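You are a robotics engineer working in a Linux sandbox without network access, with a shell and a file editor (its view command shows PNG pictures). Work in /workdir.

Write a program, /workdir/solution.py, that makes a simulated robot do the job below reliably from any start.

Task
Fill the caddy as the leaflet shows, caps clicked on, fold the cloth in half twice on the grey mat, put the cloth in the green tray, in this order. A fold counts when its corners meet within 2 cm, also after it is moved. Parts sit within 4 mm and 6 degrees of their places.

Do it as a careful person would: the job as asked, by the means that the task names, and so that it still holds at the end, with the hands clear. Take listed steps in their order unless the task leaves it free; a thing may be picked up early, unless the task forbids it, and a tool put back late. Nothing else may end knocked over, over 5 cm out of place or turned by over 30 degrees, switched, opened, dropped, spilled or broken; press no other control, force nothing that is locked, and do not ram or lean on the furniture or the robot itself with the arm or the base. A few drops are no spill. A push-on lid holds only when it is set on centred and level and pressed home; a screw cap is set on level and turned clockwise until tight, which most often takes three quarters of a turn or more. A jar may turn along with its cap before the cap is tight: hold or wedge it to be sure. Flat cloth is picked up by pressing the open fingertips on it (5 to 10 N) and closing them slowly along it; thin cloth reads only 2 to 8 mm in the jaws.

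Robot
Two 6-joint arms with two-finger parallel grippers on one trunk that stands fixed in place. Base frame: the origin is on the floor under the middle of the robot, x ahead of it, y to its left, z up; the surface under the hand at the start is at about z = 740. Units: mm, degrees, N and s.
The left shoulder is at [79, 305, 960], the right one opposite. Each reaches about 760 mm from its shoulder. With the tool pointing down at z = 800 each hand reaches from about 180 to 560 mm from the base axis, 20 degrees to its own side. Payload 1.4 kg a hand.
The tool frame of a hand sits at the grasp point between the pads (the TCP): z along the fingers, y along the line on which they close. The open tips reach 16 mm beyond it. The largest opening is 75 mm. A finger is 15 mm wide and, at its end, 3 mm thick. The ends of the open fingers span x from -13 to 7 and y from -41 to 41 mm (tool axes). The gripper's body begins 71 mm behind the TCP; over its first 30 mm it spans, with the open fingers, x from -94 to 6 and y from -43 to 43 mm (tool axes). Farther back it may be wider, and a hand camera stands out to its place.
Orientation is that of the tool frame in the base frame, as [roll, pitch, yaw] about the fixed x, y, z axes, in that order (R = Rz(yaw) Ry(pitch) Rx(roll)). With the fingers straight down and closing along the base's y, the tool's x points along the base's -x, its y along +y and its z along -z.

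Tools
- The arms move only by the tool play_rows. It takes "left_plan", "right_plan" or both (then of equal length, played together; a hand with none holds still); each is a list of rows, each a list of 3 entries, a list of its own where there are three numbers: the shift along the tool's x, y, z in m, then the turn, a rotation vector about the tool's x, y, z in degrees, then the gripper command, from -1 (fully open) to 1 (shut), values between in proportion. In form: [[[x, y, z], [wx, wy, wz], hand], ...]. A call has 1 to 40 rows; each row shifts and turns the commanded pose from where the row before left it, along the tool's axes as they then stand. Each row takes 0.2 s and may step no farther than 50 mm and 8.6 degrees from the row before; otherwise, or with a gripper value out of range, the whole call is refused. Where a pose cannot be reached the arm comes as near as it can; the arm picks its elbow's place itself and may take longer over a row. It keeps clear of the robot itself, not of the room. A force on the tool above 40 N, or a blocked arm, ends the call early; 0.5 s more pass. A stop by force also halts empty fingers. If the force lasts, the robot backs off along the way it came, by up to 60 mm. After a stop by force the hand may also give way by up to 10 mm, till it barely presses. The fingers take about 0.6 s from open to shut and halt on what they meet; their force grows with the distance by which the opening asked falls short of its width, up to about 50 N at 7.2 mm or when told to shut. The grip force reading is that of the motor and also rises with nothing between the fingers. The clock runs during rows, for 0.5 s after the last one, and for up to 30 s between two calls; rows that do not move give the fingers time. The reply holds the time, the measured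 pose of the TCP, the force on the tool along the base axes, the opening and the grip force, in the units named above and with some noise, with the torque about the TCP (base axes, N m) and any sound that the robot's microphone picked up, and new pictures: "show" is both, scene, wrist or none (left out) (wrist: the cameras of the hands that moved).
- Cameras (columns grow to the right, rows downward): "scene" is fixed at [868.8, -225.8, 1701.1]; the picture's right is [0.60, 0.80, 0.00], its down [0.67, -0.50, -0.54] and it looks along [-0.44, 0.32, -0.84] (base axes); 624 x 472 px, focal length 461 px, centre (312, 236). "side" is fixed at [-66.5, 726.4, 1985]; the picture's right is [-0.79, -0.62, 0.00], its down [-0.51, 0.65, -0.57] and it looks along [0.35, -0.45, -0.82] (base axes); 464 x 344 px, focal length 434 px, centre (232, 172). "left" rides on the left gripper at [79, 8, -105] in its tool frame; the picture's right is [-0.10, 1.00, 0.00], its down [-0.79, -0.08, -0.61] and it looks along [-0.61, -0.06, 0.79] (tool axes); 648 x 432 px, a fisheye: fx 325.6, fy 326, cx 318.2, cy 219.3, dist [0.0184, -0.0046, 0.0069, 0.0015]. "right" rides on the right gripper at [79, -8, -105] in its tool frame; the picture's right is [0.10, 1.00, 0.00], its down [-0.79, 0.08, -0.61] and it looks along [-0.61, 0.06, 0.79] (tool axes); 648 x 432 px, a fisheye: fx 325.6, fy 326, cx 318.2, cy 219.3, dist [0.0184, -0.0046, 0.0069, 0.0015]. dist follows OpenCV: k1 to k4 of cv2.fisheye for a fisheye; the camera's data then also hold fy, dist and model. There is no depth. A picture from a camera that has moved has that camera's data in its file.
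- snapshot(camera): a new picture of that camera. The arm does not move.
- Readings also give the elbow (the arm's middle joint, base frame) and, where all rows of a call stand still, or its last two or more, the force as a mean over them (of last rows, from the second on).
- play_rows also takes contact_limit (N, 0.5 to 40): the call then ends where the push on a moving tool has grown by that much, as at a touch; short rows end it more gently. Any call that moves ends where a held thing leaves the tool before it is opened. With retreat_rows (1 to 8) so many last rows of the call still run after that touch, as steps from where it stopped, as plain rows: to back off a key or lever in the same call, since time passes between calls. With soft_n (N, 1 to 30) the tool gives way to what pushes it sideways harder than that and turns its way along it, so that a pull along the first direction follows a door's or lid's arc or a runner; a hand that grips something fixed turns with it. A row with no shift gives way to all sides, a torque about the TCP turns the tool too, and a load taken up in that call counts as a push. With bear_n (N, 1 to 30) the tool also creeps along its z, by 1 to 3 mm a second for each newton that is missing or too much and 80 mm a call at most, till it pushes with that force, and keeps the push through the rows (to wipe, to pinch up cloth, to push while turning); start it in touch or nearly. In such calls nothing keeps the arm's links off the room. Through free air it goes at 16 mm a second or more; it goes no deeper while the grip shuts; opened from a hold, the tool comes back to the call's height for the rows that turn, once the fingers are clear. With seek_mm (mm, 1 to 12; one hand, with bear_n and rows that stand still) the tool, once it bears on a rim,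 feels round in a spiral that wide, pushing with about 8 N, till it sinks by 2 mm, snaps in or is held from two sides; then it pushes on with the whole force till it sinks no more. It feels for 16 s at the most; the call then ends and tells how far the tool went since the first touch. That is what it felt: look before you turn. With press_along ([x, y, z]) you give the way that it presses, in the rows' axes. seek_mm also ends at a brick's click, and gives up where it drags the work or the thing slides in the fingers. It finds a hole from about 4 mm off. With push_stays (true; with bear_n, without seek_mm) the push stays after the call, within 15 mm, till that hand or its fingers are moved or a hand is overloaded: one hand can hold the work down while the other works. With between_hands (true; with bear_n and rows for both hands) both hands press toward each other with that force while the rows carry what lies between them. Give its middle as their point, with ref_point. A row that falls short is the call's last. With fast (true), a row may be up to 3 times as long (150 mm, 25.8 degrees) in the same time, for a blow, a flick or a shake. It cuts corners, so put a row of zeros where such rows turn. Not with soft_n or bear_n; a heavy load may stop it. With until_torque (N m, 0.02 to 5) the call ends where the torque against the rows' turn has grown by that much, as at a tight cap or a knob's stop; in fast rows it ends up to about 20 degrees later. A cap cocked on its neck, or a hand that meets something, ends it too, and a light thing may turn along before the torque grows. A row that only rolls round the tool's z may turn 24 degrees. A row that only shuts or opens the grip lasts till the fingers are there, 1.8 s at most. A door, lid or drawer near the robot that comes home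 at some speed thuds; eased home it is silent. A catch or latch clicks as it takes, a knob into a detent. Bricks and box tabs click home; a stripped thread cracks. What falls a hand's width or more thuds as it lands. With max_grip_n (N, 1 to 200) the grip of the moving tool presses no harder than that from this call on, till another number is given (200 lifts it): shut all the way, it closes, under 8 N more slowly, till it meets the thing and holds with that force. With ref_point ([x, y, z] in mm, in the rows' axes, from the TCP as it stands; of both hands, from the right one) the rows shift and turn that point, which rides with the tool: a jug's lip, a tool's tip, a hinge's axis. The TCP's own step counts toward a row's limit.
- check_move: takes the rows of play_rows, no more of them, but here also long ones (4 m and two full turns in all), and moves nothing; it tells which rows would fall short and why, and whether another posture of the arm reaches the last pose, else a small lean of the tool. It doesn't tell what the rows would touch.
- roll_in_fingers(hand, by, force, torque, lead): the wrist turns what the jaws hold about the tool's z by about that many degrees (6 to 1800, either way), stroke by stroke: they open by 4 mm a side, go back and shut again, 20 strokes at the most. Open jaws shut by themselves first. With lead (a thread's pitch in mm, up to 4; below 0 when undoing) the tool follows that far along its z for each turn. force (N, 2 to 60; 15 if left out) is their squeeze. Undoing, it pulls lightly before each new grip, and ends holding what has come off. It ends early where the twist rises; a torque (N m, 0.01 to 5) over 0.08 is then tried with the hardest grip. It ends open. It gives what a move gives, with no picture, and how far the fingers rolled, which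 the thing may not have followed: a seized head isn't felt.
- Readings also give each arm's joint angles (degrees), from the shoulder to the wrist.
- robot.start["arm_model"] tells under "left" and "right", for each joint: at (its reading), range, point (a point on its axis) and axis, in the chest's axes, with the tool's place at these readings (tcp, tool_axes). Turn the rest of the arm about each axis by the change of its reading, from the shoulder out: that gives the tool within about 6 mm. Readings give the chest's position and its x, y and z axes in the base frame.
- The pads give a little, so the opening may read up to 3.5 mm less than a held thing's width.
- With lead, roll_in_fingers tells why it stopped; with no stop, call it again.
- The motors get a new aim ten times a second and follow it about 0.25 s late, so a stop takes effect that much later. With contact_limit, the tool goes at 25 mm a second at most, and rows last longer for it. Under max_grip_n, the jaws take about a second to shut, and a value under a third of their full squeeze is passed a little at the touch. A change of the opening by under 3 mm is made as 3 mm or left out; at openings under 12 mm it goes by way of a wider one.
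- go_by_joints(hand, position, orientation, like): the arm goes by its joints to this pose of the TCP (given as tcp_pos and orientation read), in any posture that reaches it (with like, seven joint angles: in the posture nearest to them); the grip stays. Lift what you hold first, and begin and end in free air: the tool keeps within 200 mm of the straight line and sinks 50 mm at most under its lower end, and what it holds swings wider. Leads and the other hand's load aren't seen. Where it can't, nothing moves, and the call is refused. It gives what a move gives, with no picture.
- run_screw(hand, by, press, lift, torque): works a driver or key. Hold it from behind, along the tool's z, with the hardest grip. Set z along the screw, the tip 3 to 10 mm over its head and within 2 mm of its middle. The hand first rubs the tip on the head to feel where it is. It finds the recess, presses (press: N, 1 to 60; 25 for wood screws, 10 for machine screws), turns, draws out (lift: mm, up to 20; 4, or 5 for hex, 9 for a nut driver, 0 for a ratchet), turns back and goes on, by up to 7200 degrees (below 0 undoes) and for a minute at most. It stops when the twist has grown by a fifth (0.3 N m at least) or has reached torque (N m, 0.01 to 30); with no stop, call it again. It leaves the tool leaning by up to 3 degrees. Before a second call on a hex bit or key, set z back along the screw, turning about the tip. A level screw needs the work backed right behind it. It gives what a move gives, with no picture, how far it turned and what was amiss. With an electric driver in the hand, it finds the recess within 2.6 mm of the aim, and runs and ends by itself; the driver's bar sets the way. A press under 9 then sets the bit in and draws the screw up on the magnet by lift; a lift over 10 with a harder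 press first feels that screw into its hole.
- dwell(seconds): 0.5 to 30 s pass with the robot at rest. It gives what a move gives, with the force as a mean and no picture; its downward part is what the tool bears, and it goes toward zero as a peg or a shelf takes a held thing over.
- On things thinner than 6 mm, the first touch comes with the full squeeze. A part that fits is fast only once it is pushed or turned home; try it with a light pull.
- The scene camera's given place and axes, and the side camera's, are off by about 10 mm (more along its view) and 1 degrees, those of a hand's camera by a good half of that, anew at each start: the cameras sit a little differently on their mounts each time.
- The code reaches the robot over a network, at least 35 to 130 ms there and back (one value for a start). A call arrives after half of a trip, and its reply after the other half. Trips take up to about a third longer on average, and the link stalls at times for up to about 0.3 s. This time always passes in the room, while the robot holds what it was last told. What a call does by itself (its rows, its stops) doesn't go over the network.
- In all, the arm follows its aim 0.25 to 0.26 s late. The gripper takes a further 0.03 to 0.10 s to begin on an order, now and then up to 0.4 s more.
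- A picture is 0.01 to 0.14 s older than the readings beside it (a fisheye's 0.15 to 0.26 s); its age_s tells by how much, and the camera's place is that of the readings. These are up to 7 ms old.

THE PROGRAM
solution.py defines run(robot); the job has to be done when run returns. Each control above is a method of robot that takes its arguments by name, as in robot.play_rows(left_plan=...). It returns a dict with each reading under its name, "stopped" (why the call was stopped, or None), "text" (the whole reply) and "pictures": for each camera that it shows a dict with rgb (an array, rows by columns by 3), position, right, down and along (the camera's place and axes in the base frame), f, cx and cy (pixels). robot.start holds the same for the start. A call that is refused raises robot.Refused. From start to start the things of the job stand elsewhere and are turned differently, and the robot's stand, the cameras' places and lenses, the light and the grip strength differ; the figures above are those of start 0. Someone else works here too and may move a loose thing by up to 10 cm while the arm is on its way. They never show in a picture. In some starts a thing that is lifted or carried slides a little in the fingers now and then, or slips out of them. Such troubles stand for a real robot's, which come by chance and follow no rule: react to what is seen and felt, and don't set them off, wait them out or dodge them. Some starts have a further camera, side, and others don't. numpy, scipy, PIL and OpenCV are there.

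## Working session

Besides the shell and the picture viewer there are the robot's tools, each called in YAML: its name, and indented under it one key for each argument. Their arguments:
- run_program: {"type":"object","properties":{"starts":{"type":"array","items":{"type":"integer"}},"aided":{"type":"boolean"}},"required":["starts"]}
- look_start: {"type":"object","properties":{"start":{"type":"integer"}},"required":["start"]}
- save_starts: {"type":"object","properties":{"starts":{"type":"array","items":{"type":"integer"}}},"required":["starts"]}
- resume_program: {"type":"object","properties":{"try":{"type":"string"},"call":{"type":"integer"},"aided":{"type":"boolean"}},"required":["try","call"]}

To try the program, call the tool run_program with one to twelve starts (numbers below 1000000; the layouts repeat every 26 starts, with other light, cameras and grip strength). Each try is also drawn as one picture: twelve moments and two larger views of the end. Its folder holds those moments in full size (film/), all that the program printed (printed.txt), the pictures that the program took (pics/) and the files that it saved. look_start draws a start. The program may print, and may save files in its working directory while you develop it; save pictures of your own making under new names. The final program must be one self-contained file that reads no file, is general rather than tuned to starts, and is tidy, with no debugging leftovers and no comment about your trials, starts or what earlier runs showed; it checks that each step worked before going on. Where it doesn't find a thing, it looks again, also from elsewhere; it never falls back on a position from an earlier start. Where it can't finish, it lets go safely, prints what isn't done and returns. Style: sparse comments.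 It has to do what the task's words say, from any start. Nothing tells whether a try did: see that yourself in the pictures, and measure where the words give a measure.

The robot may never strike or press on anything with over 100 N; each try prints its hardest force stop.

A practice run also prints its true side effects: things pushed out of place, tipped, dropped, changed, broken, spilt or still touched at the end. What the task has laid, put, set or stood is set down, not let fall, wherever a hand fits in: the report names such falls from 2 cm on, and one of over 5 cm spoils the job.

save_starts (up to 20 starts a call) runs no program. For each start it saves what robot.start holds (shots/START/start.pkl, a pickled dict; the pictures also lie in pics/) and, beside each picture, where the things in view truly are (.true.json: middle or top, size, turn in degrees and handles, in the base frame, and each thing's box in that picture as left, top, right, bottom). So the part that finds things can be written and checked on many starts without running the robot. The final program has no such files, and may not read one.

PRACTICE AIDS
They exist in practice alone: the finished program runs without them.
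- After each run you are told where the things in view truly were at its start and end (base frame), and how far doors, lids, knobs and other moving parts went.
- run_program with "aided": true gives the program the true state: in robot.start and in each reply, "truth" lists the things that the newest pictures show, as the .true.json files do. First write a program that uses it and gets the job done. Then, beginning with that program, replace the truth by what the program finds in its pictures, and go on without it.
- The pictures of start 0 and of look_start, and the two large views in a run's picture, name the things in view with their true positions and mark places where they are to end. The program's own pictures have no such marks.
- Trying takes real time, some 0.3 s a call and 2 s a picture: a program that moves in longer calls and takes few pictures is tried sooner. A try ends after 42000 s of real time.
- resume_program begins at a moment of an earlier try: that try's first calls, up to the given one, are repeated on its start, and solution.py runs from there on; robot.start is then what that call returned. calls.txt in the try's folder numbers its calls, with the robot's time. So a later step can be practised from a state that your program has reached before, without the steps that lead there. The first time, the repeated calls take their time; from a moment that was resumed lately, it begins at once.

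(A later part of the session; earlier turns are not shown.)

```bash
cd /workdir && cat > t153.py <<'E'
from bot import *
own=[(i,x) for i,x in enumerate(D) if x['A'][0 if x['side']=='left' else 1][2]=='bottle' and int(x['run'][:3])>=163]
C=[];cnt={}
for i,x in own:
    b,arm,view=case(x)
    cnt[x['run']]=cnt.get(x['run'],0)+1
    if arm.hold.R[0,2]<0 and cnt[x['run']] in (1+i%2*2,9,14): 
        h,sw=true_hold(x,arm);view.coolness;view.dullness;view.clear;C.append((i,view,h))
NEW=Shape(lathe([(.7,18.4),(74.5,18.4),(87,8.7)],('free','white')),[rod(0,76,18.4),rod(76,102,9.3),rod(102,117,7)],BOTTLE.balls,'coolness')
def slides(g,swings,lengths): return [Pose(PAD,rot(1,s))*g.shifted(l*g.R[:,2]-PAD) for s in swings for l in lengths]
def check(view,grasp,S,thr,gain,swings,lengths,spread,pen=(80,100)):
    def measure(start,spread):
        hold,score=fit(S,start,[view],spread,(8,5,3,2),frame=view.tool,about=PAD)
        return hold,score,score-norm((hold*grasp.inv()*Pose(PAD)).p-PAD)/pen[0]-norm(turn_of(hold.R@grasp.R.T))/pen[1]
    hold,score,_=measure(grasp,GRIPPED)
    if score<thr:
        slid,better,_=max((measure(s,spread) for s in slides(grasp,swings,lengths)),key=lambda f:f[2])
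        if better>max(score+gain,.5): hold,score=slid,better
    return hold if score>.4 else grasp
for v in sys.argv[1:]:
    print(v,len(C));t=time.time()
    for sw,l in [(0,0),(0,4),(0,10),(0,26),(6,0),(-6,0),(18,5),(-18,5)]:
        E=[]
        for i,view,h in C[::1 if sw==l==0 else 2]:
            g=check(view,slides(h,[sw],[l])[0],*eval(v));e=h.R.T@(g.p-h.p);E.append([np.hypot(*e[:2]),abs(e[2]),abs(turn_of(g.R@h.R.T)[1])])
        E=np.array(E);print('  ',sw,l,np.median(E,0).round(1),np.percentile(E,90,0).round(1),'bad',np.sum((E[:,0]>4.5)|(E[:,1]>4)),len(E),flush=True)
    print('   %.0f s'%(time.time()-t))
E
(python3 t153.py "BOTTLE,.65,.15,(0,-12,12,-25,25),(0,-7,7,-14,14),TURNED" > tmp/o0 2>&1 & python3 t153.py "NEW,.75,.08,(0,-12,12,-25,25),(7,0,-7,-14,-21,-28),TURNED,(300,200)" >tmp/o1 2>&1; wait); cat tmp/o0 tmp/o1
```

```text
BOTTLE,.65,.15,(0,-12,12,-25,25),(0,-7,7,-14,14),TURNED 52
   0 0 [1.1 0.7 0.2] [2.6 1.6 0.7] bad 3 52
   0 4 [1.5 3.  0.3] [2.4 4.3 0.7] bad 4 26
   0 10 [1.4 9.1 0.2] [ 3.1 10.2  1. ] bad 26 26
   0 26 [ 1.1 25.2  0.2] [ 2.4 26.3  0.7] bad 26 26
   6 0 [5.4 1.1 5.3] [8.2 2.8 5.8] bad 19 26
   -6 0 [5.3 0.4 5.3] [7.3 1.7 6. ] bad 18 26
   18 5 [2.9 3.4 2.7] [ 6.  11.7  6.5] bad 16 26
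   -18 5 [3.9 0.8 3.6] [ 9.7  5.7 10.5] bad 12 26
   23 s
NEW,.75,.08,(0,-12,12,-25,25),(7,0,-7,-14,-21,-28),TURNED,(300,200) 52
   0 0 [1.1 0.7 0.5] [2.4 1.7 1.8] bad 2 52
   0 4 [1.4 1.8 0.4] [2.7 3.4 1.6] bad 1 26
   0 10 [1.4 1.4 0.8] [ 3.3 10.   2.2] bad 8 26
   0 26 [1.6 1.2 1.4] [3.3 2.7 4.6] bad 3 26
   6 0 [3.3 1.1 4.1] [7.2 1.9 5.4] bad 9 26
   -6 0 [3.6 0.7 3.6] [6.5 1.8 5.6] bad 9 26
   18 5 [1.7 1.2 2.2] [5.7 3.  6. ] bad 6 26
   -18 5 [1.6 1.4 2.1] [6.1 5.4 6.2] bad 4 26
   49 s
```

```bash
cd /workdir && (python3 t153.py "NEW,1.1,.03,(0,-12,12,-25,25),(7,0,-7,-14,-21,-28),TURNED,(600,400)" "NEW,1.1,-.1,(0,-7,7,-15,15,-25,25),(10,5,0,-5,-10,-16,-22,-28),[3,.7,1.5,1,3,1],(600,400)"  > tmp/o0 2>&1 & python3 t153.py "NEW,1.1,-.1,(0,-12,12,-25,25),(7,0,-7,-14,-21,-28),TURNED,(600,400)" "NEW,1.1,-.1,(0,-12,12,-25,25),(7,0,-7,-14,-21,-28),[4,1,4,2,5,2],(600,400)" >tmp/o1 2>&1; wait); cat tmp/o0 tmp/o1
```

```text
NEW,1.1,.03,(0,-12,12,-25,25),(7,0,-7,-14,-21,-28),TURNED,(600,400) 52
   0 0 [1.5 0.9 1. ] [4.  2.4 4.6] bad 4 52
   0 4 [1.5 1.3 1. ] [3.  2.9 3.6] bad 1 26
   0 10 [1.6 1.2 1.1] [3.9 4.  2.3] bad 5 26
   0 26 [1.6 1.2 1.4] [3.3 2.7 4.6] bad 3 26
   6 0 [2.2 1.  2. ] [7.2 2.  5.7] bad 5 26
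   -6 0 [2.2 1.  2. ] [5.2 1.7 5.3] bad 4 26
   18 5 [1.6 1.1 2.2] [6.4 3.  6. ] bad 7 26
   -18 5 [1.6 1.4 2.1] [3.7 5.6 5.7] bad 4 26
   75 s
NEW,1.1,-.1,(0,-7,7,-15,15,-25,25),(10,5,0,-5,-10,-16,-22,-28),[3,.7,1.5,1,3,1],(600,400) 52
   0 0 [2.2 1.1 1.9] [6.8 2.3 6.6] bad 8 52
   0 4 [1.6 1.2 0.9] [3.6 2.8 4.4] bad 2 26
   0 10 [1.8 1.3 1.4] [4.3 3.  4.6] bad 3 26
   0 26 [1.6 1.2 1.5] [3.5 2.9 4.4] bad 3 26
   6 0 [2.3 0.9 2. ] [4.6 2.8 4.4] bad 5 26
   -6 0 [2.1 1.2 2.1] [6.  2.2 5.9] bad 5 26
   18 5 [2.2 1.  2.5] [5.7 2.8 5.9] bad 6 26
   -18 5 [2.7 1.5 1.8] [4.8 3.2 6. ] bad 3 26
   141 s
NEW,1.1,-.1,(0,-12,12,-25,25),(7,0,-7,-14,-21,-28),TURNED,(600,400) 52
   0 0 [1.7 1.  1.5] [4.1 2.4 4.6] bad 4 52
   0 4 [1.5 0.9 1.2] [3.  2.6 3.6] bad 1 26
   0 10 [1.6 1.2 1.2] [3.9 4.  2.4] bad 5 26
   0 26 [1.6 1.2 1.4] [3.3 2.7 4.6] bad 3 26
   6 0 [1.7 0.9 1.7] [4.2 2.  5.7] bad 3 26
   -6 0 [1.5 1.1 1.8] [3.8 1.9 4.7] bad 3 26
   18 5 [1.6 1.1 2.2] [6.4 3.  6. ] bad 7 26
   -18 5 [1.6 1.4 2.1] [3.7 5.6 5.7] bad 4 26
   75 s
NEW,1.1,-.1,(0,-12,12,-25,25),(7,0,-7,-14,-21,-28),[4,1,4,2,5,2],(600,400) 52
   0 0 [1.6 0.9 1.9] [4.6 2.1 6.6] bad 8 52
   0 4 [1.3 1.2 1. ] [3.9 2.7 4.1] bad 4 26
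   0 10 [1.9 1.2 1.5] [4.3 3.7 4.3] bad 6 26
   0 26 [1.7 1.3 1. ] [4.4 8.7 5.7] bad 6 26
   6 0 [1.8 0.9 1.6] [4.5 1.7 5.4] bad 4 26
   -6 0 [2.1 1.  1.8] [5.2 1.8 4.5] bad 5 26
   18 5 [1.7 1.1 1.8] [5.  2.8 4.9] bad 6 26
   -18 5 [1.5 1.3 1.5] [4.4 2.3 6.3] bad 3 26
   81 s
```

```bash
cd /workdir && sed -i 's|^def slides|def ends(n): e=NEW.edges;k=np.abs(e[:,1,2])<.1;return Shape(np.concatenate([e]+[e[k]@rot(2,15*i/n) for i in range(1,n)]),NEW.solids,NEW.balls,"coolness")\nN2,N3=ends(2),ends(3)\ndef slides|' t153.py && (python3 t153.py "N2,.65,.15,(0,-12,12,-25,25),(7,0,-7,-14,-21,-28),TURNED,(250,150)" "N2,.8,.1,(0,-12,12,-25,25),(7,0,-7,-14,-21,-28),TURNED,(250,150)"  > tmp/o0 2>&1 & python3 t153.py "N3,.65,.15,(0,-12,12,-25,25),(7,0,-7,-14,-21,-28),TURNED,(250,150)" "N3,.8,.1,(0,-12,12,-25,25),(7,0,-7,-14,-21,-28),TURNED,(250,150)" >tmp/o1 2>&1; wait); cat tmp/o0 tmp/o1
```

```text
N2,.65,.15,(0,-12,12,-25,25),(7,0,-7,-14,-21,-28),TURNED,(250,150) 52
   0 0 [1.2 0.9 0.6] [2.6 1.7 1.6] bad 3 52
   0 4 [1.4 1.8 0.4] [2.9 3.2 1.8] bad 1 26
   0 10 [1.7 1.8 0.5] [ 4.3 10.8  3. ] bad 10 26
   0 26 [1.6 1.3 1.3] [5.2 4.  4.4] bad 6 26
   6 0 [2.8 0.8 3.9] [7.3 1.8 5.4] bad 8 26
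   -6 0 [3.2 1.  3.8] [7.1 1.7 5.8] bad 10 26
   18 5 [1.8 1.2 1.9] [6.4 2.4 6. ] bad 4 26
   -18 5 [2.2 1.7 1.9] [ 6.9  5.3 12.4] bad 6 26
   53 s
N2,.8,.1,(0,-12,12,-25,25),(7,0,-7,-14,-21,-28),TURNED,(250,150) 52
   0 0 [1.3 0.9 0.7] [3.4 1.7 3.3] bad 3 52
   0 4 [1.2 1.7 0.5] [3.4 2.6 2.4] bad 1 26
   0 10 [1.6 1.4 0.9] [4.1 6.9 3. ] bad 6 26
   0 26 [1.6 1.3 1.3] [5.2 4.  4.4] bad 6 26
   6 0 [2.5 0.7 3.5] [7.3 1.7 5.4] bad 7 26
   -6 0 [2.1 1.2 2.5] [7.1 2.4 5.5] bad 7 26
   18 5 [1.8 1.2 1.9] [6.4 2.4 6. ] bad 4 26
   -18 5 [2.2 1.7 1.9] [ 6.9  5.3 12.4] bad 6 26
   72 s
N3,.65,.15,(0,-12,12,-25,25),(7,0,-7,-14,-21,-28),TURNED,(250,150) 52
   0 0 [1.3 0.9 0.7] [2.8 1.7 1.9] bad 2 52
   0 4 [1.4 1.7 0.6] [3.6 2.7 3.1] bad 1 26
   0 10 [1.4 1.7 1. ] [ 3.7 10.   3.5] bad 9 26
   0 26 [1.8 1.6 2.1] [4.9 4.  3.8] bad 6 26
   6 0 [2.8 1.  3.7] [7.2 2.2 5.4] bad 8 26
   -6 0 [3.2 1.1 3.1] [7.1 1.7 5.8] bad 9 26
   18 5 [2.2 1.3 2.4] [6.  2.3 6.2] bad 5 26
   -18 5 [2.  1.7 2.4] [13.9  7.9 15.8] bad 7 26
   62 s
N3,.8,.1,(0,-12,12,-25,25),(7,0,-7,-14,-21,-28),TURNED,(250,150) 52
   0 0 [1.5 0.9 0.8] [3.6 2.  4.1] bad 3 52
   0 4 [1.6 1.7 0.7] [3.7 2.7 3.4] bad 1 26
   0 10 [1.4 1.7 1.7] [3.8 7.6 3.5] bad 7 26
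   0 26 [1.8 1.6 2.1] [4.9 4.  3.8] bad 6 26
   6 0 [2.1 1.  3.1] [7.2 1.8 5.4] bad 7 26
   -6 0 [2.  1.3 2. ] [7.1 2.2 5.5] bad 7 26
   18 5 [2.2 1.3 2.4] [6.  2.3 6.2] bad 5 26
   -18 5 [2.  1.7 2.4] [14.2  6.1 11.4] bad 7 26
   75 s
```

```bash
cd /workdir && cat > t154.py <<'E'
exec(open('t153.py').read().split('def check')[0])
def iou(view,S,pose):
    m=np.zeros(view.lens.size,np.uint8);cv2.fillConvexPoly(m,cv2.convexHull(np.round(view.pixels(pose.carry(S.edges[::3,0]))).astype(np.int32)),1)
    o=(view.coolness<.65)&(cv2.dilate(m,np.ones((61,11),np.uint8))>0);m=m>0;c=view.clear>0
    return np.sum(m&o&c)/max(np.sum((m|o)&c),1)
def check(view,grasp,S,w,thr,gain,cost,swings,lengths,s0,s1,pen=(800,1000)):
    def measure(start,spread):
        hold,score=fit(S,start,[view],spread,(8,5,3,2),frame=view.tool,about=PAD);score=(1-w)*score+w*iou(view,S,view.tool*hold)
        return hold,score,score-norm((hold*grasp.inv()*Pose(PAD)).p-PAD)/pen[0]-norm(turn_of(hold.R@grasp.R.T))/pen[1]-cost*(spread is s1)
    hold,score,_=measure(grasp,GRIPPED)
    if score<thr:
        slid,better,_=max((measure(s,s1 if sw else s0) for sw in swings for s in slides(grasp,[sw],lengths)),key=lambda f:f[2])
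        if better>max(score+gain,.5): hold,score=slid,better
    SC.append(score)
    return hold if score>.4 else grasp
for v in sys.argv[1:]:
    print(v,len(C));t=time.time()
    for sw,l in [(0,0),(0,4),(0,10),(0,26),(6,0),(-6,0),(18,5),(-18,5)]:
        E=[];SC=[]
        for i,view,h in C[::1 if sw==l==0 else 2]:
            g=check(view,slides(h,[sw],[l])[0],*eval(v));e=h.R.T@(g.p-h.p);E.append([np.hypot(*e[:2]),abs(e[2]),abs(turn_of(g.R@h.R.T)[1]),i])
        E=np.array(E);print('  ',sw,l,np.median(E,0).round(1)[:3],np.percentile(E,90,0).round(1)[:3],np.percentile(SC,[10,50]),'bad',E[(E[:,0]>4.5)|(E[:,1]>4),3].astype(int),flush=True)
    print('   %.0f s'%(time.time()-t))
E
(python3 t154.py "NEW,1,.95,.02,.01,(0,-8,8,-20,20),(7,0,-7,-14,-21,-28),SLID,TURNED"  > tmp/o0 2>&1 & python3 t154.py "NEW,.8,.95,.025,.01,(0,-8,8,-20,20),(7,0,-7,-14,-21,-28),[3,.7,3,1,.5,1],TURNED"  >tmp/o1 2>&1; wait); cat tmp/o0 tmp/o1
```

```text
NEW,1,.95,.02,.01,(0,-8,8,-20,20),(7,0,-7,-14,-21,-28),SLID,TURNED 52
   0 0 [1.3 1.  0.7] [14.8  5.7 12.3] [0.86 0.95] bad [216 220 231 239 246 280 362 365 401 417 437 461 561 573]
   0 4 [2.2 1.6 0.5] [13.   7.   8.6] [0.87 0.95] bad [231 246 280 401 417 437 561 570]
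   0 10 [2.4 1.1 0.2] [14.5  7.3 12.1] [0.87 0.95] bad [231 246 280 365 387 401 417 437 561 570]
   0 26 [2.  1.  0.1] [7.9 1.8 7.6] [0.84 0.95] bad [231 280 365 401 417 437]
   6 0 [3.6 1.7 4.8] [11.8  7.6  9.8] [0.86 0.95] bad [231 246 272 280 298 356 365 387 401 417 437 467 490]
   -6 0 [4.5 1.1 4.9] [17.6  7.5 13.4] [0.88 0.95] bad [231 246 272 280 365 387 401 417 437 467 490 561 570]
   18 5 [2.1 1.2 2.2] [ 9.   9.5 18. ] [0.86 0.95] bad [246 401 437 480 561 570]
   -18 5 [3.1 0.9 3.6] [20.1  5.9 18. ] [0.87 0.96] bad [216 231 246 280 365 387 401 417 437 490 561 570]
   75 s
NEW,.8,.95,.025,.01,(0,-8,8,-20,20),(7,0,-7,-14,-21,-28),[3,.7,3,1,.5,1],TURNED 52
   0 0 [1.2 0.8 0.5] [8.5 1.9 5.7] [0.83 0.93] bad [231 239 362 383 401 437 461]
   0 4 [1.9 1.7 0.4] [8.  5.1 5.7] [0.82 0.93] bad [231 246 280 401 437]
   0 10 [1.4 1.  0.3] [6.8 2.3 5.1] [0.84 0.94] bad [231 401 437]
   0 26 [1.3 1.  0.2] [6.8 1.8 5. ] [0.83 0.94] bad [231 401 437]
   6 0 [3.  1.1 3.5] [8.4 4.  6. ] [0.83 0.93] bad [231 280 387 401 437 467 490]
   -6 0 [3.1 1.1 2.3] [7.5 3.8 5.8] [0.83 0.94] bad [231 246 280 365 387 401 417 437 490 561]
   18 5 [1.8 0.7 1.7] [3.6 2.9 5.3] [0.83 0.94] bad [387 401 437]
   -18 5 [2.1 0.9 1.2] [12.8  5.5 12.3] [0.84 0.94] bad [231 246 280 365 387 401 437 561 570]
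   85 s
```

```bash
cd /workdir && sed -i 's/return Shape(lathe(\[(z0,R)/return Shape(lathe([(.7,R)/; s/fx=2.2,fy=2.2/fx=1.3,fy=1.3/; s/\*2\.2/*1.3/g' t151.py && python3 t151.py "(18.4,74.5,87,8.7)" 231 401 437 280 365 417 561 246 | tr '\n' ' '
```

```text
231 0.6847826086956522 401 0.49411764705882355 437 0.3488372093023256 280 0.8023255813953488 365 0.6585365853658537 417 0.6224489795918368 561 0.6829268292682927 246 0.8111111111111111 
```

View /workdir/tmp/a.png

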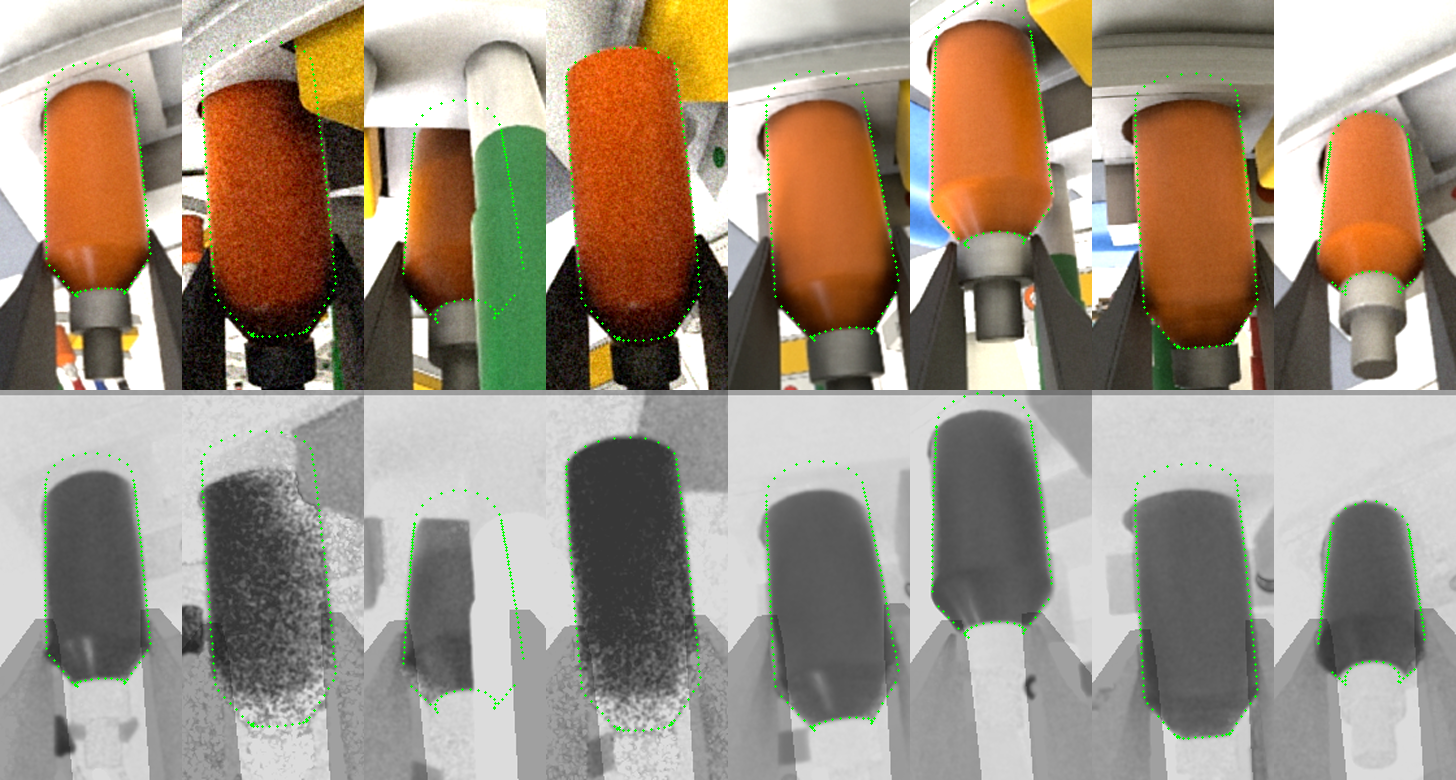

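```bash
cd /workdir && sed -i 's|np.minimum(red - green, 2 \* (green - blue))|np.minimum(red - green, 3 * (green - blue) + .05)|' src/d_view.py && python3 build.py && cat > t154.py <<'E'
from bot import *
import os
own=[(i,x) for i,x in enumerate(D) if x['A'][0 if x['side']=='left' else 1][2]=='bottle' and int(x['run'][:3])>=163 and not os.path.exists('runs/%s/c_%03d_seated.jpg'%(x['run'],x['n']))]
C=[];cnt={}
for i,x in own:
    b,arm,view=case(x)
    cnt[x['run']]=cnt.get(x['run'],0)+1
    if arm.hold.R[0,2]<0 and cnt[x['run']] in (1,2,6,9,14): 
        h,sw=true_hold(x,arm);view.coolness;view.clear;del view.colour;C.append((i,view,h));view.others=b.scenery()
NEW=Shape(lathe([(.7,18.4),(74.5,18.4),(87,8.7)],('free','white')),[rod(0,76,18.4),rod(76,102,9.3),rod(102,117,7)],BOTTLE.balls,'coolness')
def slides(g,swings,lengths): return [Pose(PAD,rot(1,s))*g.shifted(l*g.R[:,2]-PAD) for s in swings for l in lengths]
def misfit(view,pose,others):
    z=np.arange(-14.,101)
    side=unit(pose.inv().carry(view.pose.p[None])[0]*[1,1,0])
    points=pose.carry(np.outer(np.interp(z,[74.5,87],[18.4,9.5]),side)+np.outer(z,UP))
    seen=view.sees(points)&~hidden(points,view.pose.p,others,2)
    return np.sum(seen&((sample(view.coolness,view.pixels(points))<.75)!=((z>.7)&(z<87))))
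def check(view,grasp,S,w,thr,gain,cost,swings,lengths,s0,s1,pen=(300,200)):
    def measure(start,spread):
        hold,score=fit(S,start,[view],spread,(8,5,3,2),frame=view.tool,about=PAD);score-=w*misfit(view,view.tool*hold,view.others)
        return hold,score,score-norm((hold*grasp.inv()*Pose(PAD)).p-PAD)/pen[0]-norm(turn_of(hold.R@grasp.R.T))/pen[1]-cost*(spread is s1)
    hold,score,_=measure(grasp,GRIPPED)
    if score<thr:
        slid,better,_=max((measure(s,s1 if sw else s0) for sw in swings for s in slides(grasp,[sw],lengths)),key=lambda f:f[2])
        if better>max(score+gain,.3): hold,score=slid,better
    SC.append(score)
    return hold if score>.3 else grasp
for v in sys.argv[1:]:
    print(v,len(C));t=time.time()
    for sw,l in [(0,0),(0,4),(0,10),(0,26),(6,0),(-6,0),(18,5),(-18,5)]:
        E=[];SC=[]
        for i,view,h in C[::1 if sw==l==0 else 3]:
            g=check(view,slides(h,[sw],[l])[0],*eval(v));e=h.R.T@(g.p-h.p);E.append([np.hypot(*e[:2]),abs(e[2]),abs(turn_of(g.R@h.R.T)[1]),i])
        E=np.array(E);print('  ',sw,l,np.median(E,0).round(1)[:3],np.percentile(E,90,0).round(1)[:3],np.percentile(SC,[10,50]),'bad',E[(E[:,0]>4.5)|(E[:,1]>4),3].astype(int),flush=True)
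    print('   %.0f s'%(time.time()-t))
E
(python3 t154.py "NEW,.015,.8,.1,0,(0,-12,12,-25,25),(7,0,-7,-14,-21,-28),TURNED,TURNED"  "NEW,0,.8,.1,0,(0,-12,12,-25,25),(7,0,-7,-14,-21,-28),TURNED,TURNED" > tmp/o0 2>&1 & python3 t154.py "NEW,.015,.65,.15,0,(0,-12,12,-25,25),(7,0,-7,-14,-21,-28),TURNED,TURNED" "NEW,.015,.8,.1,.03,(0,-6,6,-18,18),(7,0,-7,-14,-21,-28),[3,.7,3,1,.5,1],TURNED"  >tmp/o1 2>&1; wait); cat tmp/o0 tmp/o1
```

```text
NEW,.015,.8,.1,0,(0,-12,12,-25,25),(7,0,-7,-14,-21,-28),TURNED,TURNED 100
   0 0 [1.1 0.9 0.5] [2.8 1.7 4. ] [0.66 0.83] bad [362 377 382 436]
   0 4 [1.6 1.6 0.5] [3.  2.3 4.6] [0.65 0.81] bad [214 234 382 455 490]
   0 10 [1.9 1.4 1.2] [4.  3.3 4.4] [0.69 0.83] bad [234 382 393 455 490]
   0 26 [1.9 1.3 1.7] [4.4 2.6 5. ] [0.69 0.85] bad [214 234 382 455 490]
   6 0 [2.8 1.4 3.8] [5.2 2.1 5.1] [0.68 0.81] bad [234 286 382 439 490 578]
   -6 0 [2.6 0.9 2.7] [6.4 1.9 5.3] [0.67 0.83] bad [214 234 295 382 418 439 455 476 490 509 559]
   18 5 [1.7 0.8 1.8] [4.5 2.1 3.6] [0.67 0.83] bad [234 273 286 382 455 490]
   -18 5 [1.8 1.3 1.8] [4.7 2.5 5.7] [0.69 0.85] bad [234 382 455 490 509]
   115 s
NEW,0,.8,.1,0,(0,-12,12,-25,25),(7,0,-7,-14,-21,-28),TURNED,TURNED 100
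   0 0 [1.  0.8 0.4] [2.3 1.6 1.6] [0.73 0.85] bad [362 377 382]
   0 4 [1.6 1.6 0.4] [2.9 2.4 3. ] [0.76 0.83] bad [234 382 455]
   0 10 [1.9 1.4 1.4] [5.5 4.6 4.4] [0.79 0.86] bad [234 382 393 400 455 490 517]
   0 26 [1.8 1.3 1.4] [4.2 2.7 4.5] [0.81 0.87] bad [214 234 382 455 490 578]
   6 0 [3.  1.4 3.9] [5.3 2.4 5.1] [0.74 0.84] bad [234 286 295 382 393 423 439 455 490 578]
   -6 0 [2.9 0.8 3. ] [6.4 1.7 5.6] [0.75 0.85] bad [214 234 295 382 423 439 455 476 509 559]
   18 5 [1.6 0.9 2.2] [4.5 2.2 3.6] [0.77 0.85] bad [234 273 286 382 455 490]
   -18 5 [1.8 1.2 2. ] [4.2 2.5 6. ] [0.81 0.87] bad [234 455 490]
   99 s
NEW,.015,.65,.15,0,(0,-12,12,-25,25),(7,0,-7,-14,-21,-28),TURNED,TURNED 100
   0 0 [1.  0.8 0.3] [2.2 1.6 1.3] [0.63 0.8 ] bad [362 382 436]
   0 4 [1.6 1.6 0.4] [2.9 2.3 4.1] [0.65 0.79] bad [214 234 382 455]
   0 10 [2.  1.4 1.3] [4.9 4.6 4.4] [0.69 0.83] bad [234 382 393 455 490 517]
   0 26 [1.9 1.3 1.7] [4.4 2.6 5. ] [0.69 0.85] bad [214 234 382 455 490]
   6 0 [3.5 1.2 4.2] [5.5 2.1 5.4] [0.67 0.77] bad [234 273 286 295 382 393 423 439 455 490 578]
   -6 0 [3.7 0.7 3.4] [5.9 1.8 5.6] [0.66 0.76] bad [214 234 280 295 382 418 423 439 455 476 490 509 559]
   18 5 [1.7 0.8 1.8] [4.5 2.1 3.6] [0.67 0.83] bad [234 273 286 382 455 490]
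   -18 5 [1.8 1.3 1.8] [4.7 2.5 5.7] [0.69 0.85] bad [234 382 455 490 509]
   79 s
NEW,.015,.8,.1,.03,(0,-6,6,-18,18),(7,0,-7,-14,-21,-28),[3,.7,3,1,.5,1],TURNED 100
   0 0 [1.  0.8 0.4] [2.7 1.7 3.7] [0.66 0.83] bad [362 382 436]
   0 4 [1.6 1.5 0.5] [3.  2.3 4. ] [0.65 0.81] bad [234 382 455]
   0 10 [1.6 1.3 0.3] [3.9 2.3 3.9] [0.68 0.83] bad [234 382 393 455]
   0 26 [1.7 1.2 0.3] [3.4 2.  3.8] [0.69 0.84] bad [382 455]
   6 0 [2.8 1.1 3.3] [5.  2.1 5.3] [0.67 0.82] bad [234 286 295 382 490 578]
   -6 0 [2.8 0.8 3. ] [6.4 1.9 5.5] [0.67 0.84] bad [214 234 295 382 418 455 476 490 509 559]
   18 5 [1.9 0.9 2.1] [4.3 2.1 3.8] [0.65 0.84] bad [234 286 455 490]
   -18 5 [1.9 1.3 1.8] [4.6 2.4 5.6] [0.68 0.83] bad [214 234 455 509]
   112 s
```

```bash
cd /workdir && (python3 t154.py "NEW,0,.85,.07,.03,(0,-8,8,-20,20),(7,0,-7,-14,-21,-28),[3,.7,3,1,.5,1],TURNED" > tmp/o0 2>&1 & python3 t154.py "NEW,0,.85,.07,0,(0,-12,12,-25,25),(14,7,0,-7,-14,-21,-28),TURNED,TURNED,(300,100)"  >tmp/o1 2>&1; wait); cat tmp/o0 tmp/o1
```

```text
NEW,0,.85,.07,.03,(0,-8,8,-20,20),(7,0,-7,-14,-21,-28),[3,.7,3,1,.5,1],TURNED 100
   0 0 [1.  0.8 0.4] [2.8 1.6 2.9] [0.74 0.86] bad [234 239 362 382 477]
   0 4 [1.6 1.5 0.5] [2.9 2.3 4.1] [0.77 0.84] bad [234 382 455]
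   0 10 [1.7 1.3 0.2] [3.6 2.3 3.9] [0.78 0.86] bad [234 382 393 455]
   0 26 [1.8 1.3 0.2] [3.5 2.  3.7] [0.78 0.86] bad [234 382 455]
   6 0 [2.1 1.  3.4] [4.1 2.5 5.2] [0.78 0.86] bad [234 286 382 490]
   -6 0 [2.9 0.9 3.2] [6.4 1.7 5.7] [0.76 0.86] bad [214 234 295 382 400 455 476 509 559]
   18 5 [1.9 1.  2.1] [4.4 2.1 3.7] [0.77 0.88] bad [234 382 455 490]
   -18 5 [2.  1.3 1.3] [6.  2.6 5.7] [0.8  0.86] bad [214 234 400 455 578]
   98 s
NEW,0,.85,.07,0,(0,-12,12,-25,25),(14,7,0,-7,-14,-21,-28),TURNED,TURNED,(300,100) 100
   0 0 [1.2 0.8 0.5] [2.8 1.7 3.2] [0.75 0.86] bad [234 362 377 382 477]
   0 4 [1.6 1.6 0.5] [3.  2.4 3.4] [0.77 0.85] bad [234 382 455 490]
   0 10 [1.8 1.3 0.7] [4.  2.3 4.4] [0.77 0.86] bad [234 382 393 455 490]
   0 26 [1.7 1.2 1.2] [4.3 2.3 4.2] [0.81 0.87] bad [214 234 382 455 490 578]
   6 0 [2.3 1.3 2.7] [5.2 2.5 4.8] [0.78 0.85] bad [234 286 382 439 455 490 578]
   -6 0 [2.6 0.8 2.1] [5.9 2.2 5.3] [0.76 0.85] bad [214 234 295 382 423 439 455 476 509 559]
   18 5 [1.9 1.2 2.4] [6.1 4.3 4.8] [0.72 0.84] bad [214 234 273 286 382 400 455 490]
   -18 5 [1.9 1.1 1.8] [6.5 2.7 8.8] [0.81 0.86] bad [234 295 382 435 455 476 509 578]
   113 s
```

```bash
cd /workdir && cat > t155.py <<'E'
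from off import *
import os,re
D=[]
for d in sorted(glob.glob('runs/1[6-7]*_start*')):
    run=d[5:]
    if not os.path.exists(f'tmp/b_{run}.pkl'): continue
    S=load(d+'/states.pkl');T=open(d+'/out.txt',errors='ignore').read()
    m=re.search(r'^bottle 0 (\d+)',T,re.M);e=re.search(r'^checkpoint (\d+) bottle',T,re.M)
    if not m: continue
    lo,hi=int(m[1]),int(e[1]) if e else 10**5
    S=[s for s in S if lo<=s[0]<=hi and not any(a[2] for a in s[2])]
    b=Job.__new__(Job);b.__dict__.update(undump(f'tmp/b_{run}.pkl'))
    L=load(d+'/log.pkl');R={n:r for n,name,kw,r in L};T={}
    for n,name,kw,r in L:
        for t in r.get('truth') or []:
            if t['name']=='grey mat':T[t['name']]=t
    W=to_world(b.mat,T)
    P={side:sorted(glob.glob(f'{d}/pics/*_{side}.png'),key=lambda f:int(f.split('/')[-1].split('_')[0])) for side in ('left','right')}
    N={side:[n for n,name,kw,r in L if name!='start' and side in r['pictures']] for side in P}
    for n,side,A,things,_ in S:
        t=[t for t in R[n].get('truth') or [] if 'bottle' in t['name']]
        k=len(P[side])-len(N[side])+N[side].index(n)
        if not t or k<0: continue
        tag=[f.split('_')[-1][:-4] for f in glob.glob(d+'/c_%03d_*.jpg'%n)]
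        D.append(dict(run=run,n=n,side=side,A=A,things=things,true=t[0],W=(W.p,W.R),f=P[side][k],tag=(tag+['find'])[0]))
pickle.dump(D,open('tmp/bottles2.pkl','wb'));print(len(D))
E
python3 t155.py; sed -i 's/arm=\[a for a in b.arms if a.held is b.bottle\]\[0\]/arm=([a for a in b.arms if a.held is b.bottle]+[None])[0]/' bot.py; cat > t156.py <<'E'
from bot import *
D=pickle.load(open('tmp/bottles2.pkl','rb'))
OLD=Shape(lathe([(0, 18.25), (76, 18.25), (87, 10.3)], ('free', None)), [rod(0, 82, 18.25), rod(82, 102, 11), rod(102, 117, 7)],BOTTLE.balls)
NEW=Shape(lathe([(.7,18.4),(74.5,18.4),(87,8.7)],('free','white')),[rod(0,76,18.4),rod(76,102,9.3),rod(102,117,7)],BOTTLE.balls,'coolness')
out={};rng=np.random.default_rng(0)
for i,x in enumerate(D):
    if x['true'].get('tilt',0)>4: continue
    b,arm,view=case(x);c=Pose(*x['W']).carry(np.array([x['true']['centre']],float))[0];p=Pose([*c[:2],TABLE if x['true']['centre'][2]<801 else c[2]-58])
    st=p.shifted(rng.normal(0,2,3)*[1,1,0]);row=[i]
    for S in (OLD,NEW):
        g,s=fit(S,st,[view],[3]*6 if x['tag']=='check' else ON_TABLE,(10,6,3,2) if x['tag']=='check' else (14,8,4,2),b.scenery([b.bottle]),about=c)
        row+=[s,norm(((g*Pose(58*UP)).p-c)[:2]),np.degrees(norm(g.R[:2,2]))]
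    out.setdefault(x['tag'],[]).append(row)
for k,v in out.items():
    v=np.array(v);print(k,len(v));print(np.percentile(v[:,1:],[3,10,50,90,97],axis=0))
    print(v[(np.minimum(v[:,1],v[:,4])<.55)|(np.maximum(v[:,2],v[:,5])>3.5)].round(1))
E
python3 t156.py
```

```text
647
find 480
[[-1.    0.56  0.   -1.    0.54  0.  ]
 [-1.    0.77  0.   -1.    0.8   0.  ]
 [-1.    2.14  0.   -1.    2.02  0.  ]
 [ 0.97  4.41  0.36  0.96  4.09  0.47]
 [ 1.    7.33  0.58  1.    5.24  0.81]]
[[  6.   -1.    2.2 ...  -1.    2.2   0. ]
 [  7.    0.9   1.7 ...   1.    4.5   0. ]
 [  8.    0.8   1.3 ...   1.    5.5   0.3]
 ...
 [627.    0.8   6.7 ...   0.7   1.    0.4]
 [636.    0.3   0.6 ...   0.8   1.4   0.5]
 [643.    0.5   4.1 ...   0.8   0.6   2.2]]
pre 64
[[0.56 0.35 0.04 0.66 0.34 0.05]
 [0.72 0.73 0.1  0.79 0.62 0.09]
 [0.92 1.9  0.27 0.94 1.28 0.24]
 [0.98 3.98 0.47 0.98 2.48 0.46]
 [0.98 4.72 0.58 0.99 2.92 0.61]]
[[ 80.    1.    4.7   0.4   1.    0.5   0.2]
 [212.    0.9   3.5   0.3   1.    1.2   0.3]
 [280.    0.9   4.1   0.2   1.    1.7   0.4]
 [299.    0.5   4.1   0.1   1.    1.4   0.1]
 [369.    0.7   3.8   0.8   0.8   1.1   0.3]
 [373.    0.6   3.7   0.1   1.    2.    0.2]
 [400.    0.9   4.1   0.9   0.9   3.2   0.5]
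 [403.    0.7   5.    0.2   0.9   4.1   0.5]
 [407.   -1.    1.7   0.   -1.    1.7   0. ]
 [599.    1.    6.1   0.3   1.    0.7   0.1]
 [612.    1.    3.6   0.5   0.9   2.6   0.1]
 [624.    0.7   4.2   0.1   1.    1.7   0.1]]
check 103
[[-1.    0.28  0.   -1.    0.44  0.  ]
 [-1.    0.51  0.   -1.    0.64  0.  ]
 [ 0.84  1.46  1.29  0.75  2.51  1.18]
 [ 1.    3.31  3.43  0.93  4.58  2.75]
 [ 1.    4.21  5.71  1.    5.21  3.33]]
[[  3.    0.9   2.5   2.7   0.8   3.7   1.1]
 [ 41.    1.    2.    3.7   0.8   6.1   0.4]
 [ 83.    0.9   2.8   4.9   0.8   3.6   2.1]
 [165.    0.9   0.8   0.9   0.7   4.6   1.2]
 [218.    0.8   0.5   3.2   0.7   4.1   0.3]
 [219.    0.9   1.3   2.8   0.6   5.5   0.5]
 [256.   -1.    1.8   0.   -1.    1.8   0. ]
 [260.   -1.    4.2   0.   -1.    4.2   0. ]
 [263.    0.8   0.6   0.8   0.7   3.7   0.1]
 [268.   -1.    1.4   0.   -1.    1.4   0. ]
 [273.   -1.    2.4   0.   -1.    2.4   0. ]
 [278.   -1.    0.9   0.   -1.    0.9   0. ]
 [283.    0.8   3.    1.9   0.7   4.2   3.1]
 [294.    0.5   2.7   6.5   0.8   2.6   1.5]
 [295.    0.8   0.3   1.6   0.7   3.6   2.6]
 [296.   -1.    1.4   0.   -1.    1.4   0. ]
 [303.    1.    1.3   4.5   0.8   3.9   1.3]
 [313.   -1.    1.6   0.   -1.    1.6   0. ]
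 [316.    0.6   6.3  13.4   0.8   3.9   2. ]
 [317.   -1.    3.3   0.   -1.    3.3   0. ]
 [321.   -1.    3.1   0.   -1.    3.1   0. ]
 [336.    0.8   1.2   1.7   0.7   4.8   2.1]
 [337.    0.8   4.    0.4   0.7   2.7   1.1]
 [338.   -1.    2.5   0.   -1.    2.5   0. ]
 [345.    1.    1.3   1.    0.8   4.2   2.9]
 [346.   -1.    4.    0.   -1.    4.    0. ]
 [350.    1.    3.5   3.2   1.    1.2   1.2]
 [353.    0.6   1.    0.4   0.7   5.    2.7]
 [354.   -1.    3.5   0.   -1.    3.5   0. ]
 [358.    0.8   2.9   5.8   0.7   5.6   4.8]
 [362.    0.9   1.2   1.4   0.8   5.    1.8]
 [367.   -1.    2.1   0.   -1.    2.1   0. ]
 [370.    0.9   0.5   3.7   0.7   4.8   2.4]
 [371.   -1.    2.5   0.   -1.    2.5   0. ]
 [388.   -1.    2.4   0.   -1.    2.4   0. ]
 [397.   -1.    3.3   0.   -1.    3.3   0. ]
 [412.    0.9   1.    2.1   0.7   4.9   1.4]
 [596.   -1.    2.1   0.   -1.    2.1   0. ]
 [602.   -1.    5.    0.   -1.    5.    0. ]
 [609.    0.9   1.7   0.8   0.8   4.    0.7]
 [610.   -1.    1.6   0.   -1.    1.6   0. ]
 [618.   -1.    3.8   0.   -1.    3.8   0. ]
 [621.    1.    1.3   3.4   0.7   5.2   4.2]
 [622.    0.9   4.    0.4   1.    1.    0.9]
 [630.    1.    2.1   2.4   0.8   3.8   1.8]
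 [631.   -1.    3.3   0.   -1.    3.3   0. ]
 [639.    0.8   0.8   2.4   0.7   4.6   2.6]
 [640.   -1.    0.6   0.   -1.    0.6   0. ]
 [646.    0.8   4.5   2.7   0.8   2.1   0.9]]
```

```bash
cd /workdir && cat > t156.py <<'E'
from bot import *
import os
D2=pickle.load(open('tmp/bottles2.pkl','rb'))
OLD=Shape(lathe([(0, 18.25), (76, 18.25), (87, 10.3)], ('free', None)), [rod(0, 82, 18.25), rod(82, 102, 11), rod(102, 117, 7)],BOTTLE.balls)
def mk(r,z,R=18.4,r2=8.7):
    e=lathe([(.7,R),(74.5,R),(87,r2)],('free',None))
    if r: e=np.r_[e,painted(rim(circle(0,0,z,r),9,-1)+[0*UP,0*UP,UP])]
    return Shape(e,[rod(0,76,18.4),rod(76,102,(r or 10.5)-.1),rod(102,117,7)],BOTTLE.balls,'coolness')
rng=np.random.default_rng(0);C=[];cnt={}
for i,x in enumerate(D2):
    if x['true'].get('tilt',0)>4: continue
    b,arm,view=case(x);c=Pose(*x['W']).carry(np.array([x['true']['centre']],float))[0];p=Pose([*c[:2],TABLE if x['true']['centre'][2]<801 else c[2]-58])
    key=x['run'],x['tag']
    if norm(view.pixels(c)-[318,150])>150 or cnt.get(key,0)>0 or len([k for k in cnt if k[1]==x['tag']])>=40: continue
    cnt[key]=1;view.coolness;view.dullness;view.clear;del view.colour
    ch=x['tag']=='check'
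    C.append((x['tag'],p,dict(pose=p.shifted(rng.normal(0,2,3)*[1,1,0]*(not ch)),views=[view],spread=[3]*6 if ch else ON_TABLE,reaches=(10,6,3,2) if ch else (14,8,4,2),others=b.scenery([b.bottle]),about=c)))
for i,x in enumerate(D):
    if x['A'][0 if x['side']=='left' else 1][2]=='bottle' and int(x['run'][:3])>=163 and (x['run'],'h') not in cnt:
        cnt[x['run'],'h']=1;b,arm,view=case(x)
        if arm.hold.R[0,2]<0: h,sw=true_hold(x,arm);view.coolness;view.dullness;view.clear;del view.colour;C.append(('held',h,dict(pose=h,views=[view],spread=TURNED,reaches=(8,5,3,2),frame=view.tool,about=PAD)))
for v in sys.argv[1:]:
    S=eval(v);out={}
    for tag,p,kw in C:
        g,s=fit(S,**kw);e=p.inv()*g
        out.setdefault(tag,[]).append([s,norm((e*Pose(58*UP*(tag!='held'))).p[:2]),np.degrees(norm(e.R[:2,2])),e.p[2]])
    print(v)
    for k,o in out.items(): o=np.array(o);print('  %5s'%k,len(o),'score',np.percentile(o[:,0],[5,50]),'xy',np.percentile(o[:,1],[50,90]),'tilt',np.percentile(o[:,2],[50,90]),'z',np.percentile(o[:,3],[10,50,90]))
E
(python3 t156.py OLD "mk(0,0)" "mk(10,87)" "mk(11,87)" > tmp/o0 2>&1 & python3 t156.py "mk(10.5,86)" "mk(10.5,88)" "mk(11,88,18.7)"  >tmp/o1 2>&1; wait); cat tmp/o0 tmp/o1
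```

```text
OLD
   find 40 score [-1.    0.74] xy [1.39 4.46] tilt [0.15 1.07] z [-0.12  0.    0.02]
    pre 40 score [0.6  0.89] xy [2.31 4.09] tilt [0.26 0.52] z [-0.55  0.03  0.57]
  check 40 score [0.77 0.88] xy [1.2  2.34] tilt [1.66 3.81] z [-0.54  0.01  1.11]
   held 44 score [0.77 0.92] xy [2.3  4.07] tilt [1.72 3.88] z [-0.52  0.55  2.02]
mk(0,0)
   find 40 score [-1.    0.91] xy [1.3  3.22] tilt [0.22 0.67] z [-0.    0.03  0.25]
    pre 40 score [0.89 0.98] xy [1.07 1.67] tilt [0.15 0.37] z [0.06 0.84 1.85]
  check 40 score [0.72 0.82] xy [1.83 3.79] tilt [1.89 3.59] z [0.33 1.73 3.43]
   held 44 score [0.85 0.94] xy [1.1  2.04] tilt [1.05 2.25] z [-0.33  0.42  1.22]
mk(10,87)
   find 40 score [-1.    0.87] xy [1.31 2.16] tilt [0.34 1.08] z [-0.13  0.04  0.16]
    pre 40 score [0.78 0.94] xy [1.05 1.67] tilt [0.14 0.37] z [0.03 0.69 1.71]
  check 40 score [0.67 0.8 ] xy [2.73 4.77] tilt [1.08 2.11] z [0.73 2.28 3.93]
   held 44 score [0.74 0.86] xy [1.05 2.53] tilt [1.14 3.08] z [-0.13  0.86  1.64]
mk(11,87)
   find 40 score [-1.    0.93] xy [1.19 2.3 ] tilt [0.27 0.87] z [0.   0.24 0.48]
    pre 40 score [0.79 0.94] xy [0.98 1.88] tilt [0.18 0.34] z [0.16 0.85 1.7 ]
  check 40 score [0.73 0.83] xy [1.73 3.82] tilt [0.96 2.17] z [0.46 1.9  3.43]
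   held 44 score [0.77 0.86] xy [0.97 2.58] tilt [1.05 2.66] z [0.01 1.   1.7 ]
mk(10.5,86)
   find 40 score [-1.    0.89] xy [1.12 2.45] tilt [0.22 0.83] z [0.   0.15 0.31]
    pre 40 score [0.81 0.93] xy [1.17 2.51] tilt [0.21 0.37] z [0.3  1.44 2.07]
  check 40 score [0.73 0.83] xy [2.51 4.52] tilt [1.3  2.65] z [1.13 2.6  4.42]
   held 44 score [0.75 0.84] xy [1.51 2.53] tilt [1.64 3.38] z [-0.33  0.82  2.26]
mk(10.5,88)
   find 40 score [-1.    0.88] xy [1.2  1.87] tilt [0.3 1.1] z [0.   0.16 0.27]
    pre 40 score [0.72 0.91] xy [1.43 2.78] tilt [0.28 0.45] z [-0.3   0.1   0.74]
  check 40 score [0.69 0.82] xy [2.82 4.92] tilt [0.99 2.17] z [0.49 2.11 3.88]
   held 44 score [0.81 0.87] xy [1.11 2.25] tilt [0.95 2.19] z [-0.34  0.42  1.14]
mk(11,88,18.7)
   find 40 score [-1.    0.92] xy [1.1  1.91] tilt [0.26 1.12] z [0.   0.15 0.27]
    pre 40 score [0.73 0.91] xy [1.12 2.55] tilt [0.2 0.4] z [-0.13  0.17  0.96]
  check 40 score [0.7  0.85] xy [1.33 3.15] tilt [0.81 2.11] z [-0.59  0.7   2.4 ]
   held 44 score [0.79 0.88] xy [1.2  2.65] tilt [0.94 2.46] z [-0.34  0.39  1.  ]
```

```bash
cd /workdir && python3 - <<'E'
s=open('t154.py').read();m=open('t156.py').read();m=m[m.index('def mk'):m.index('rng=')]
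s=s.replace('def slides',m+'A,B=mk(0,0,18.6),mk(11,88,18.7)\ndef slides',1).replace(';score-=w*misfit(view,view.tool*hold,view.others)','')
open('t154.py','w').write(s)
E
( (python3 t154.py "A,0,.86,.06,.03,(0,-12,12,-25,25),(7,0,-7,-14,-21,-28),[3,.7,3,1,.5,1],TURNED,(200,250)"; python3 t156.py "mk(0,0,18.6)") > tmp/o0 2>&1 & (python3 t154.py "B,0,.86,.06,.03,(0,-12,12,-25,25),(7,0,-7,-14,-21,-28),[3,.7,3,1,.5,1],TURNED,(200,250)"; python3 t156.py "mk(11.4,88,18.8)")  >tmp/o1 2>&1; wait); cat tmp/o0 tmp/o1
```

```text
A,0,.86,.06,.03,(0,-12,12,-25,25),(7,0,-7,-14,-21,-28),[3,.7,3,1,.5,1],TURNED,(200,250) 100
   0 0 [1.1 0.5 0.3] [2.9 1.4 1.3] [0.81 0.9 ] bad [234 239 246 362 556]
   0 4 [1.7 1.6 0.3] [4.  3.1 2. ] [0.81 0.89] bad [234 382 400 509]
   0 10 [1.7 0.6 0.1] [3.8 4.8 1.7] [0.79 0.92] bad [234 393 400 517]
   0 26 [1.6 1.  0.2] [3.9 4.9 2.9] [0.8  0.92] bad [234 382 393 455 578]
   6 0 [2.9 1.1 3.2] [5.  1.9 5.2] [0.81 0.9 ] bad [234 286 423 439 490 509]
   -6 0 [4.2 0.5 4.8] [6.6 1.7 5.7] [0.8 0.9] bad [234 268 295 356 382 400 418 455 476 481 497 504 509 559 578]
   18 5 [2.2 0.8 1.9] [5.2 3.  5.6] [0.83 0.93] bad [234 382 393 455 509]
   -18 5 [1.7 0.8 2. ] [7.3 3.4 6.3] [0.81 0.91] bad [234 455 481 509 578]
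   61 s
mk(0,0,18.6)
   find 40 score [-1.    0.91] xy [1.18 3.  ] tilt [0.23 0.79] z [-0.01  0.    0.18]
    pre 40 score [0.87 0.98] xy [1.07 1.9 ] tilt [0.15 0.41] z [-0.03  0.85  1.89]
  check 40 score [0.71 0.84] xy [1.37 3.35] tilt [1.74 3.73] z [0.07 1.09 2.64]
   held 44 score [0.86 0.95] xy [1.28 2.57] tilt [1.21 2.61] z [-0.37  0.22  1.16]
B,0,.86,.06,.03,(0,-12,12,-25,25),(7,0,-7,-14,-21,-28),[3,.7,3,1,.5,1],TURNED,(200,250) 100
   0 0 [1.1 0.6 0.3] [3.3 1.4 1.9] [0.74 0.84] bad [234 281 362 436]
   0 4 [1.3 1.3 0.6] [3.  2.4 1.5] [0.75 0.84] bad [234 280 455 567]
   0 10 [1.7 1.  0.2] [5.2 2.9 1.3] [0.76 0.83] bad [234 280 382 393 455 578]
   0 26 [1.5 1.  0.1] [4.8 2.  0.9] [0.76 0.84] bad [234 280 382 455 578]
   6 0 [1.6 0.7 1.3] [4.6 1.8 3.9] [0.75 0.85] bad [234 382 439 476]
   -6 0 [2.8 0.6 3.3] [6.3 1.7 5.7] [0.7  0.84] bad [214 234 268 382 400 418 423 439 455 481 509]
   18 5 [1.6 0.9 1.1] [5.2 2.2 2.9] [0.77 0.84] bad [234 280 455 476]
   -18 5 [1.7 0.9 1.9] [5.8 1.9 4.8] [0.76 0.84] bad [234 280 382 455 509]
   76 s
mk(11.4,88,18.8)
   find 40 score [-1.    0.91] xy [1.14 2.58] tilt [0.2  0.98] z [-0.12  0.02  0.28]
    pre 40 score [0.74 0.92] xy [1.13 2.6 ] tilt [0.18 0.35] z [-0.19  0.19  0.92]
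  check 40 score [0.73 0.85] xy [1.29 2.32] tilt [0.81 1.86] z [-1.31  0.09  1.58]
   held 44 score [0.78 0.87] xy [1.33 2.85] tilt [1.03 2.62] z [-0.68  0.35  0.96]
```

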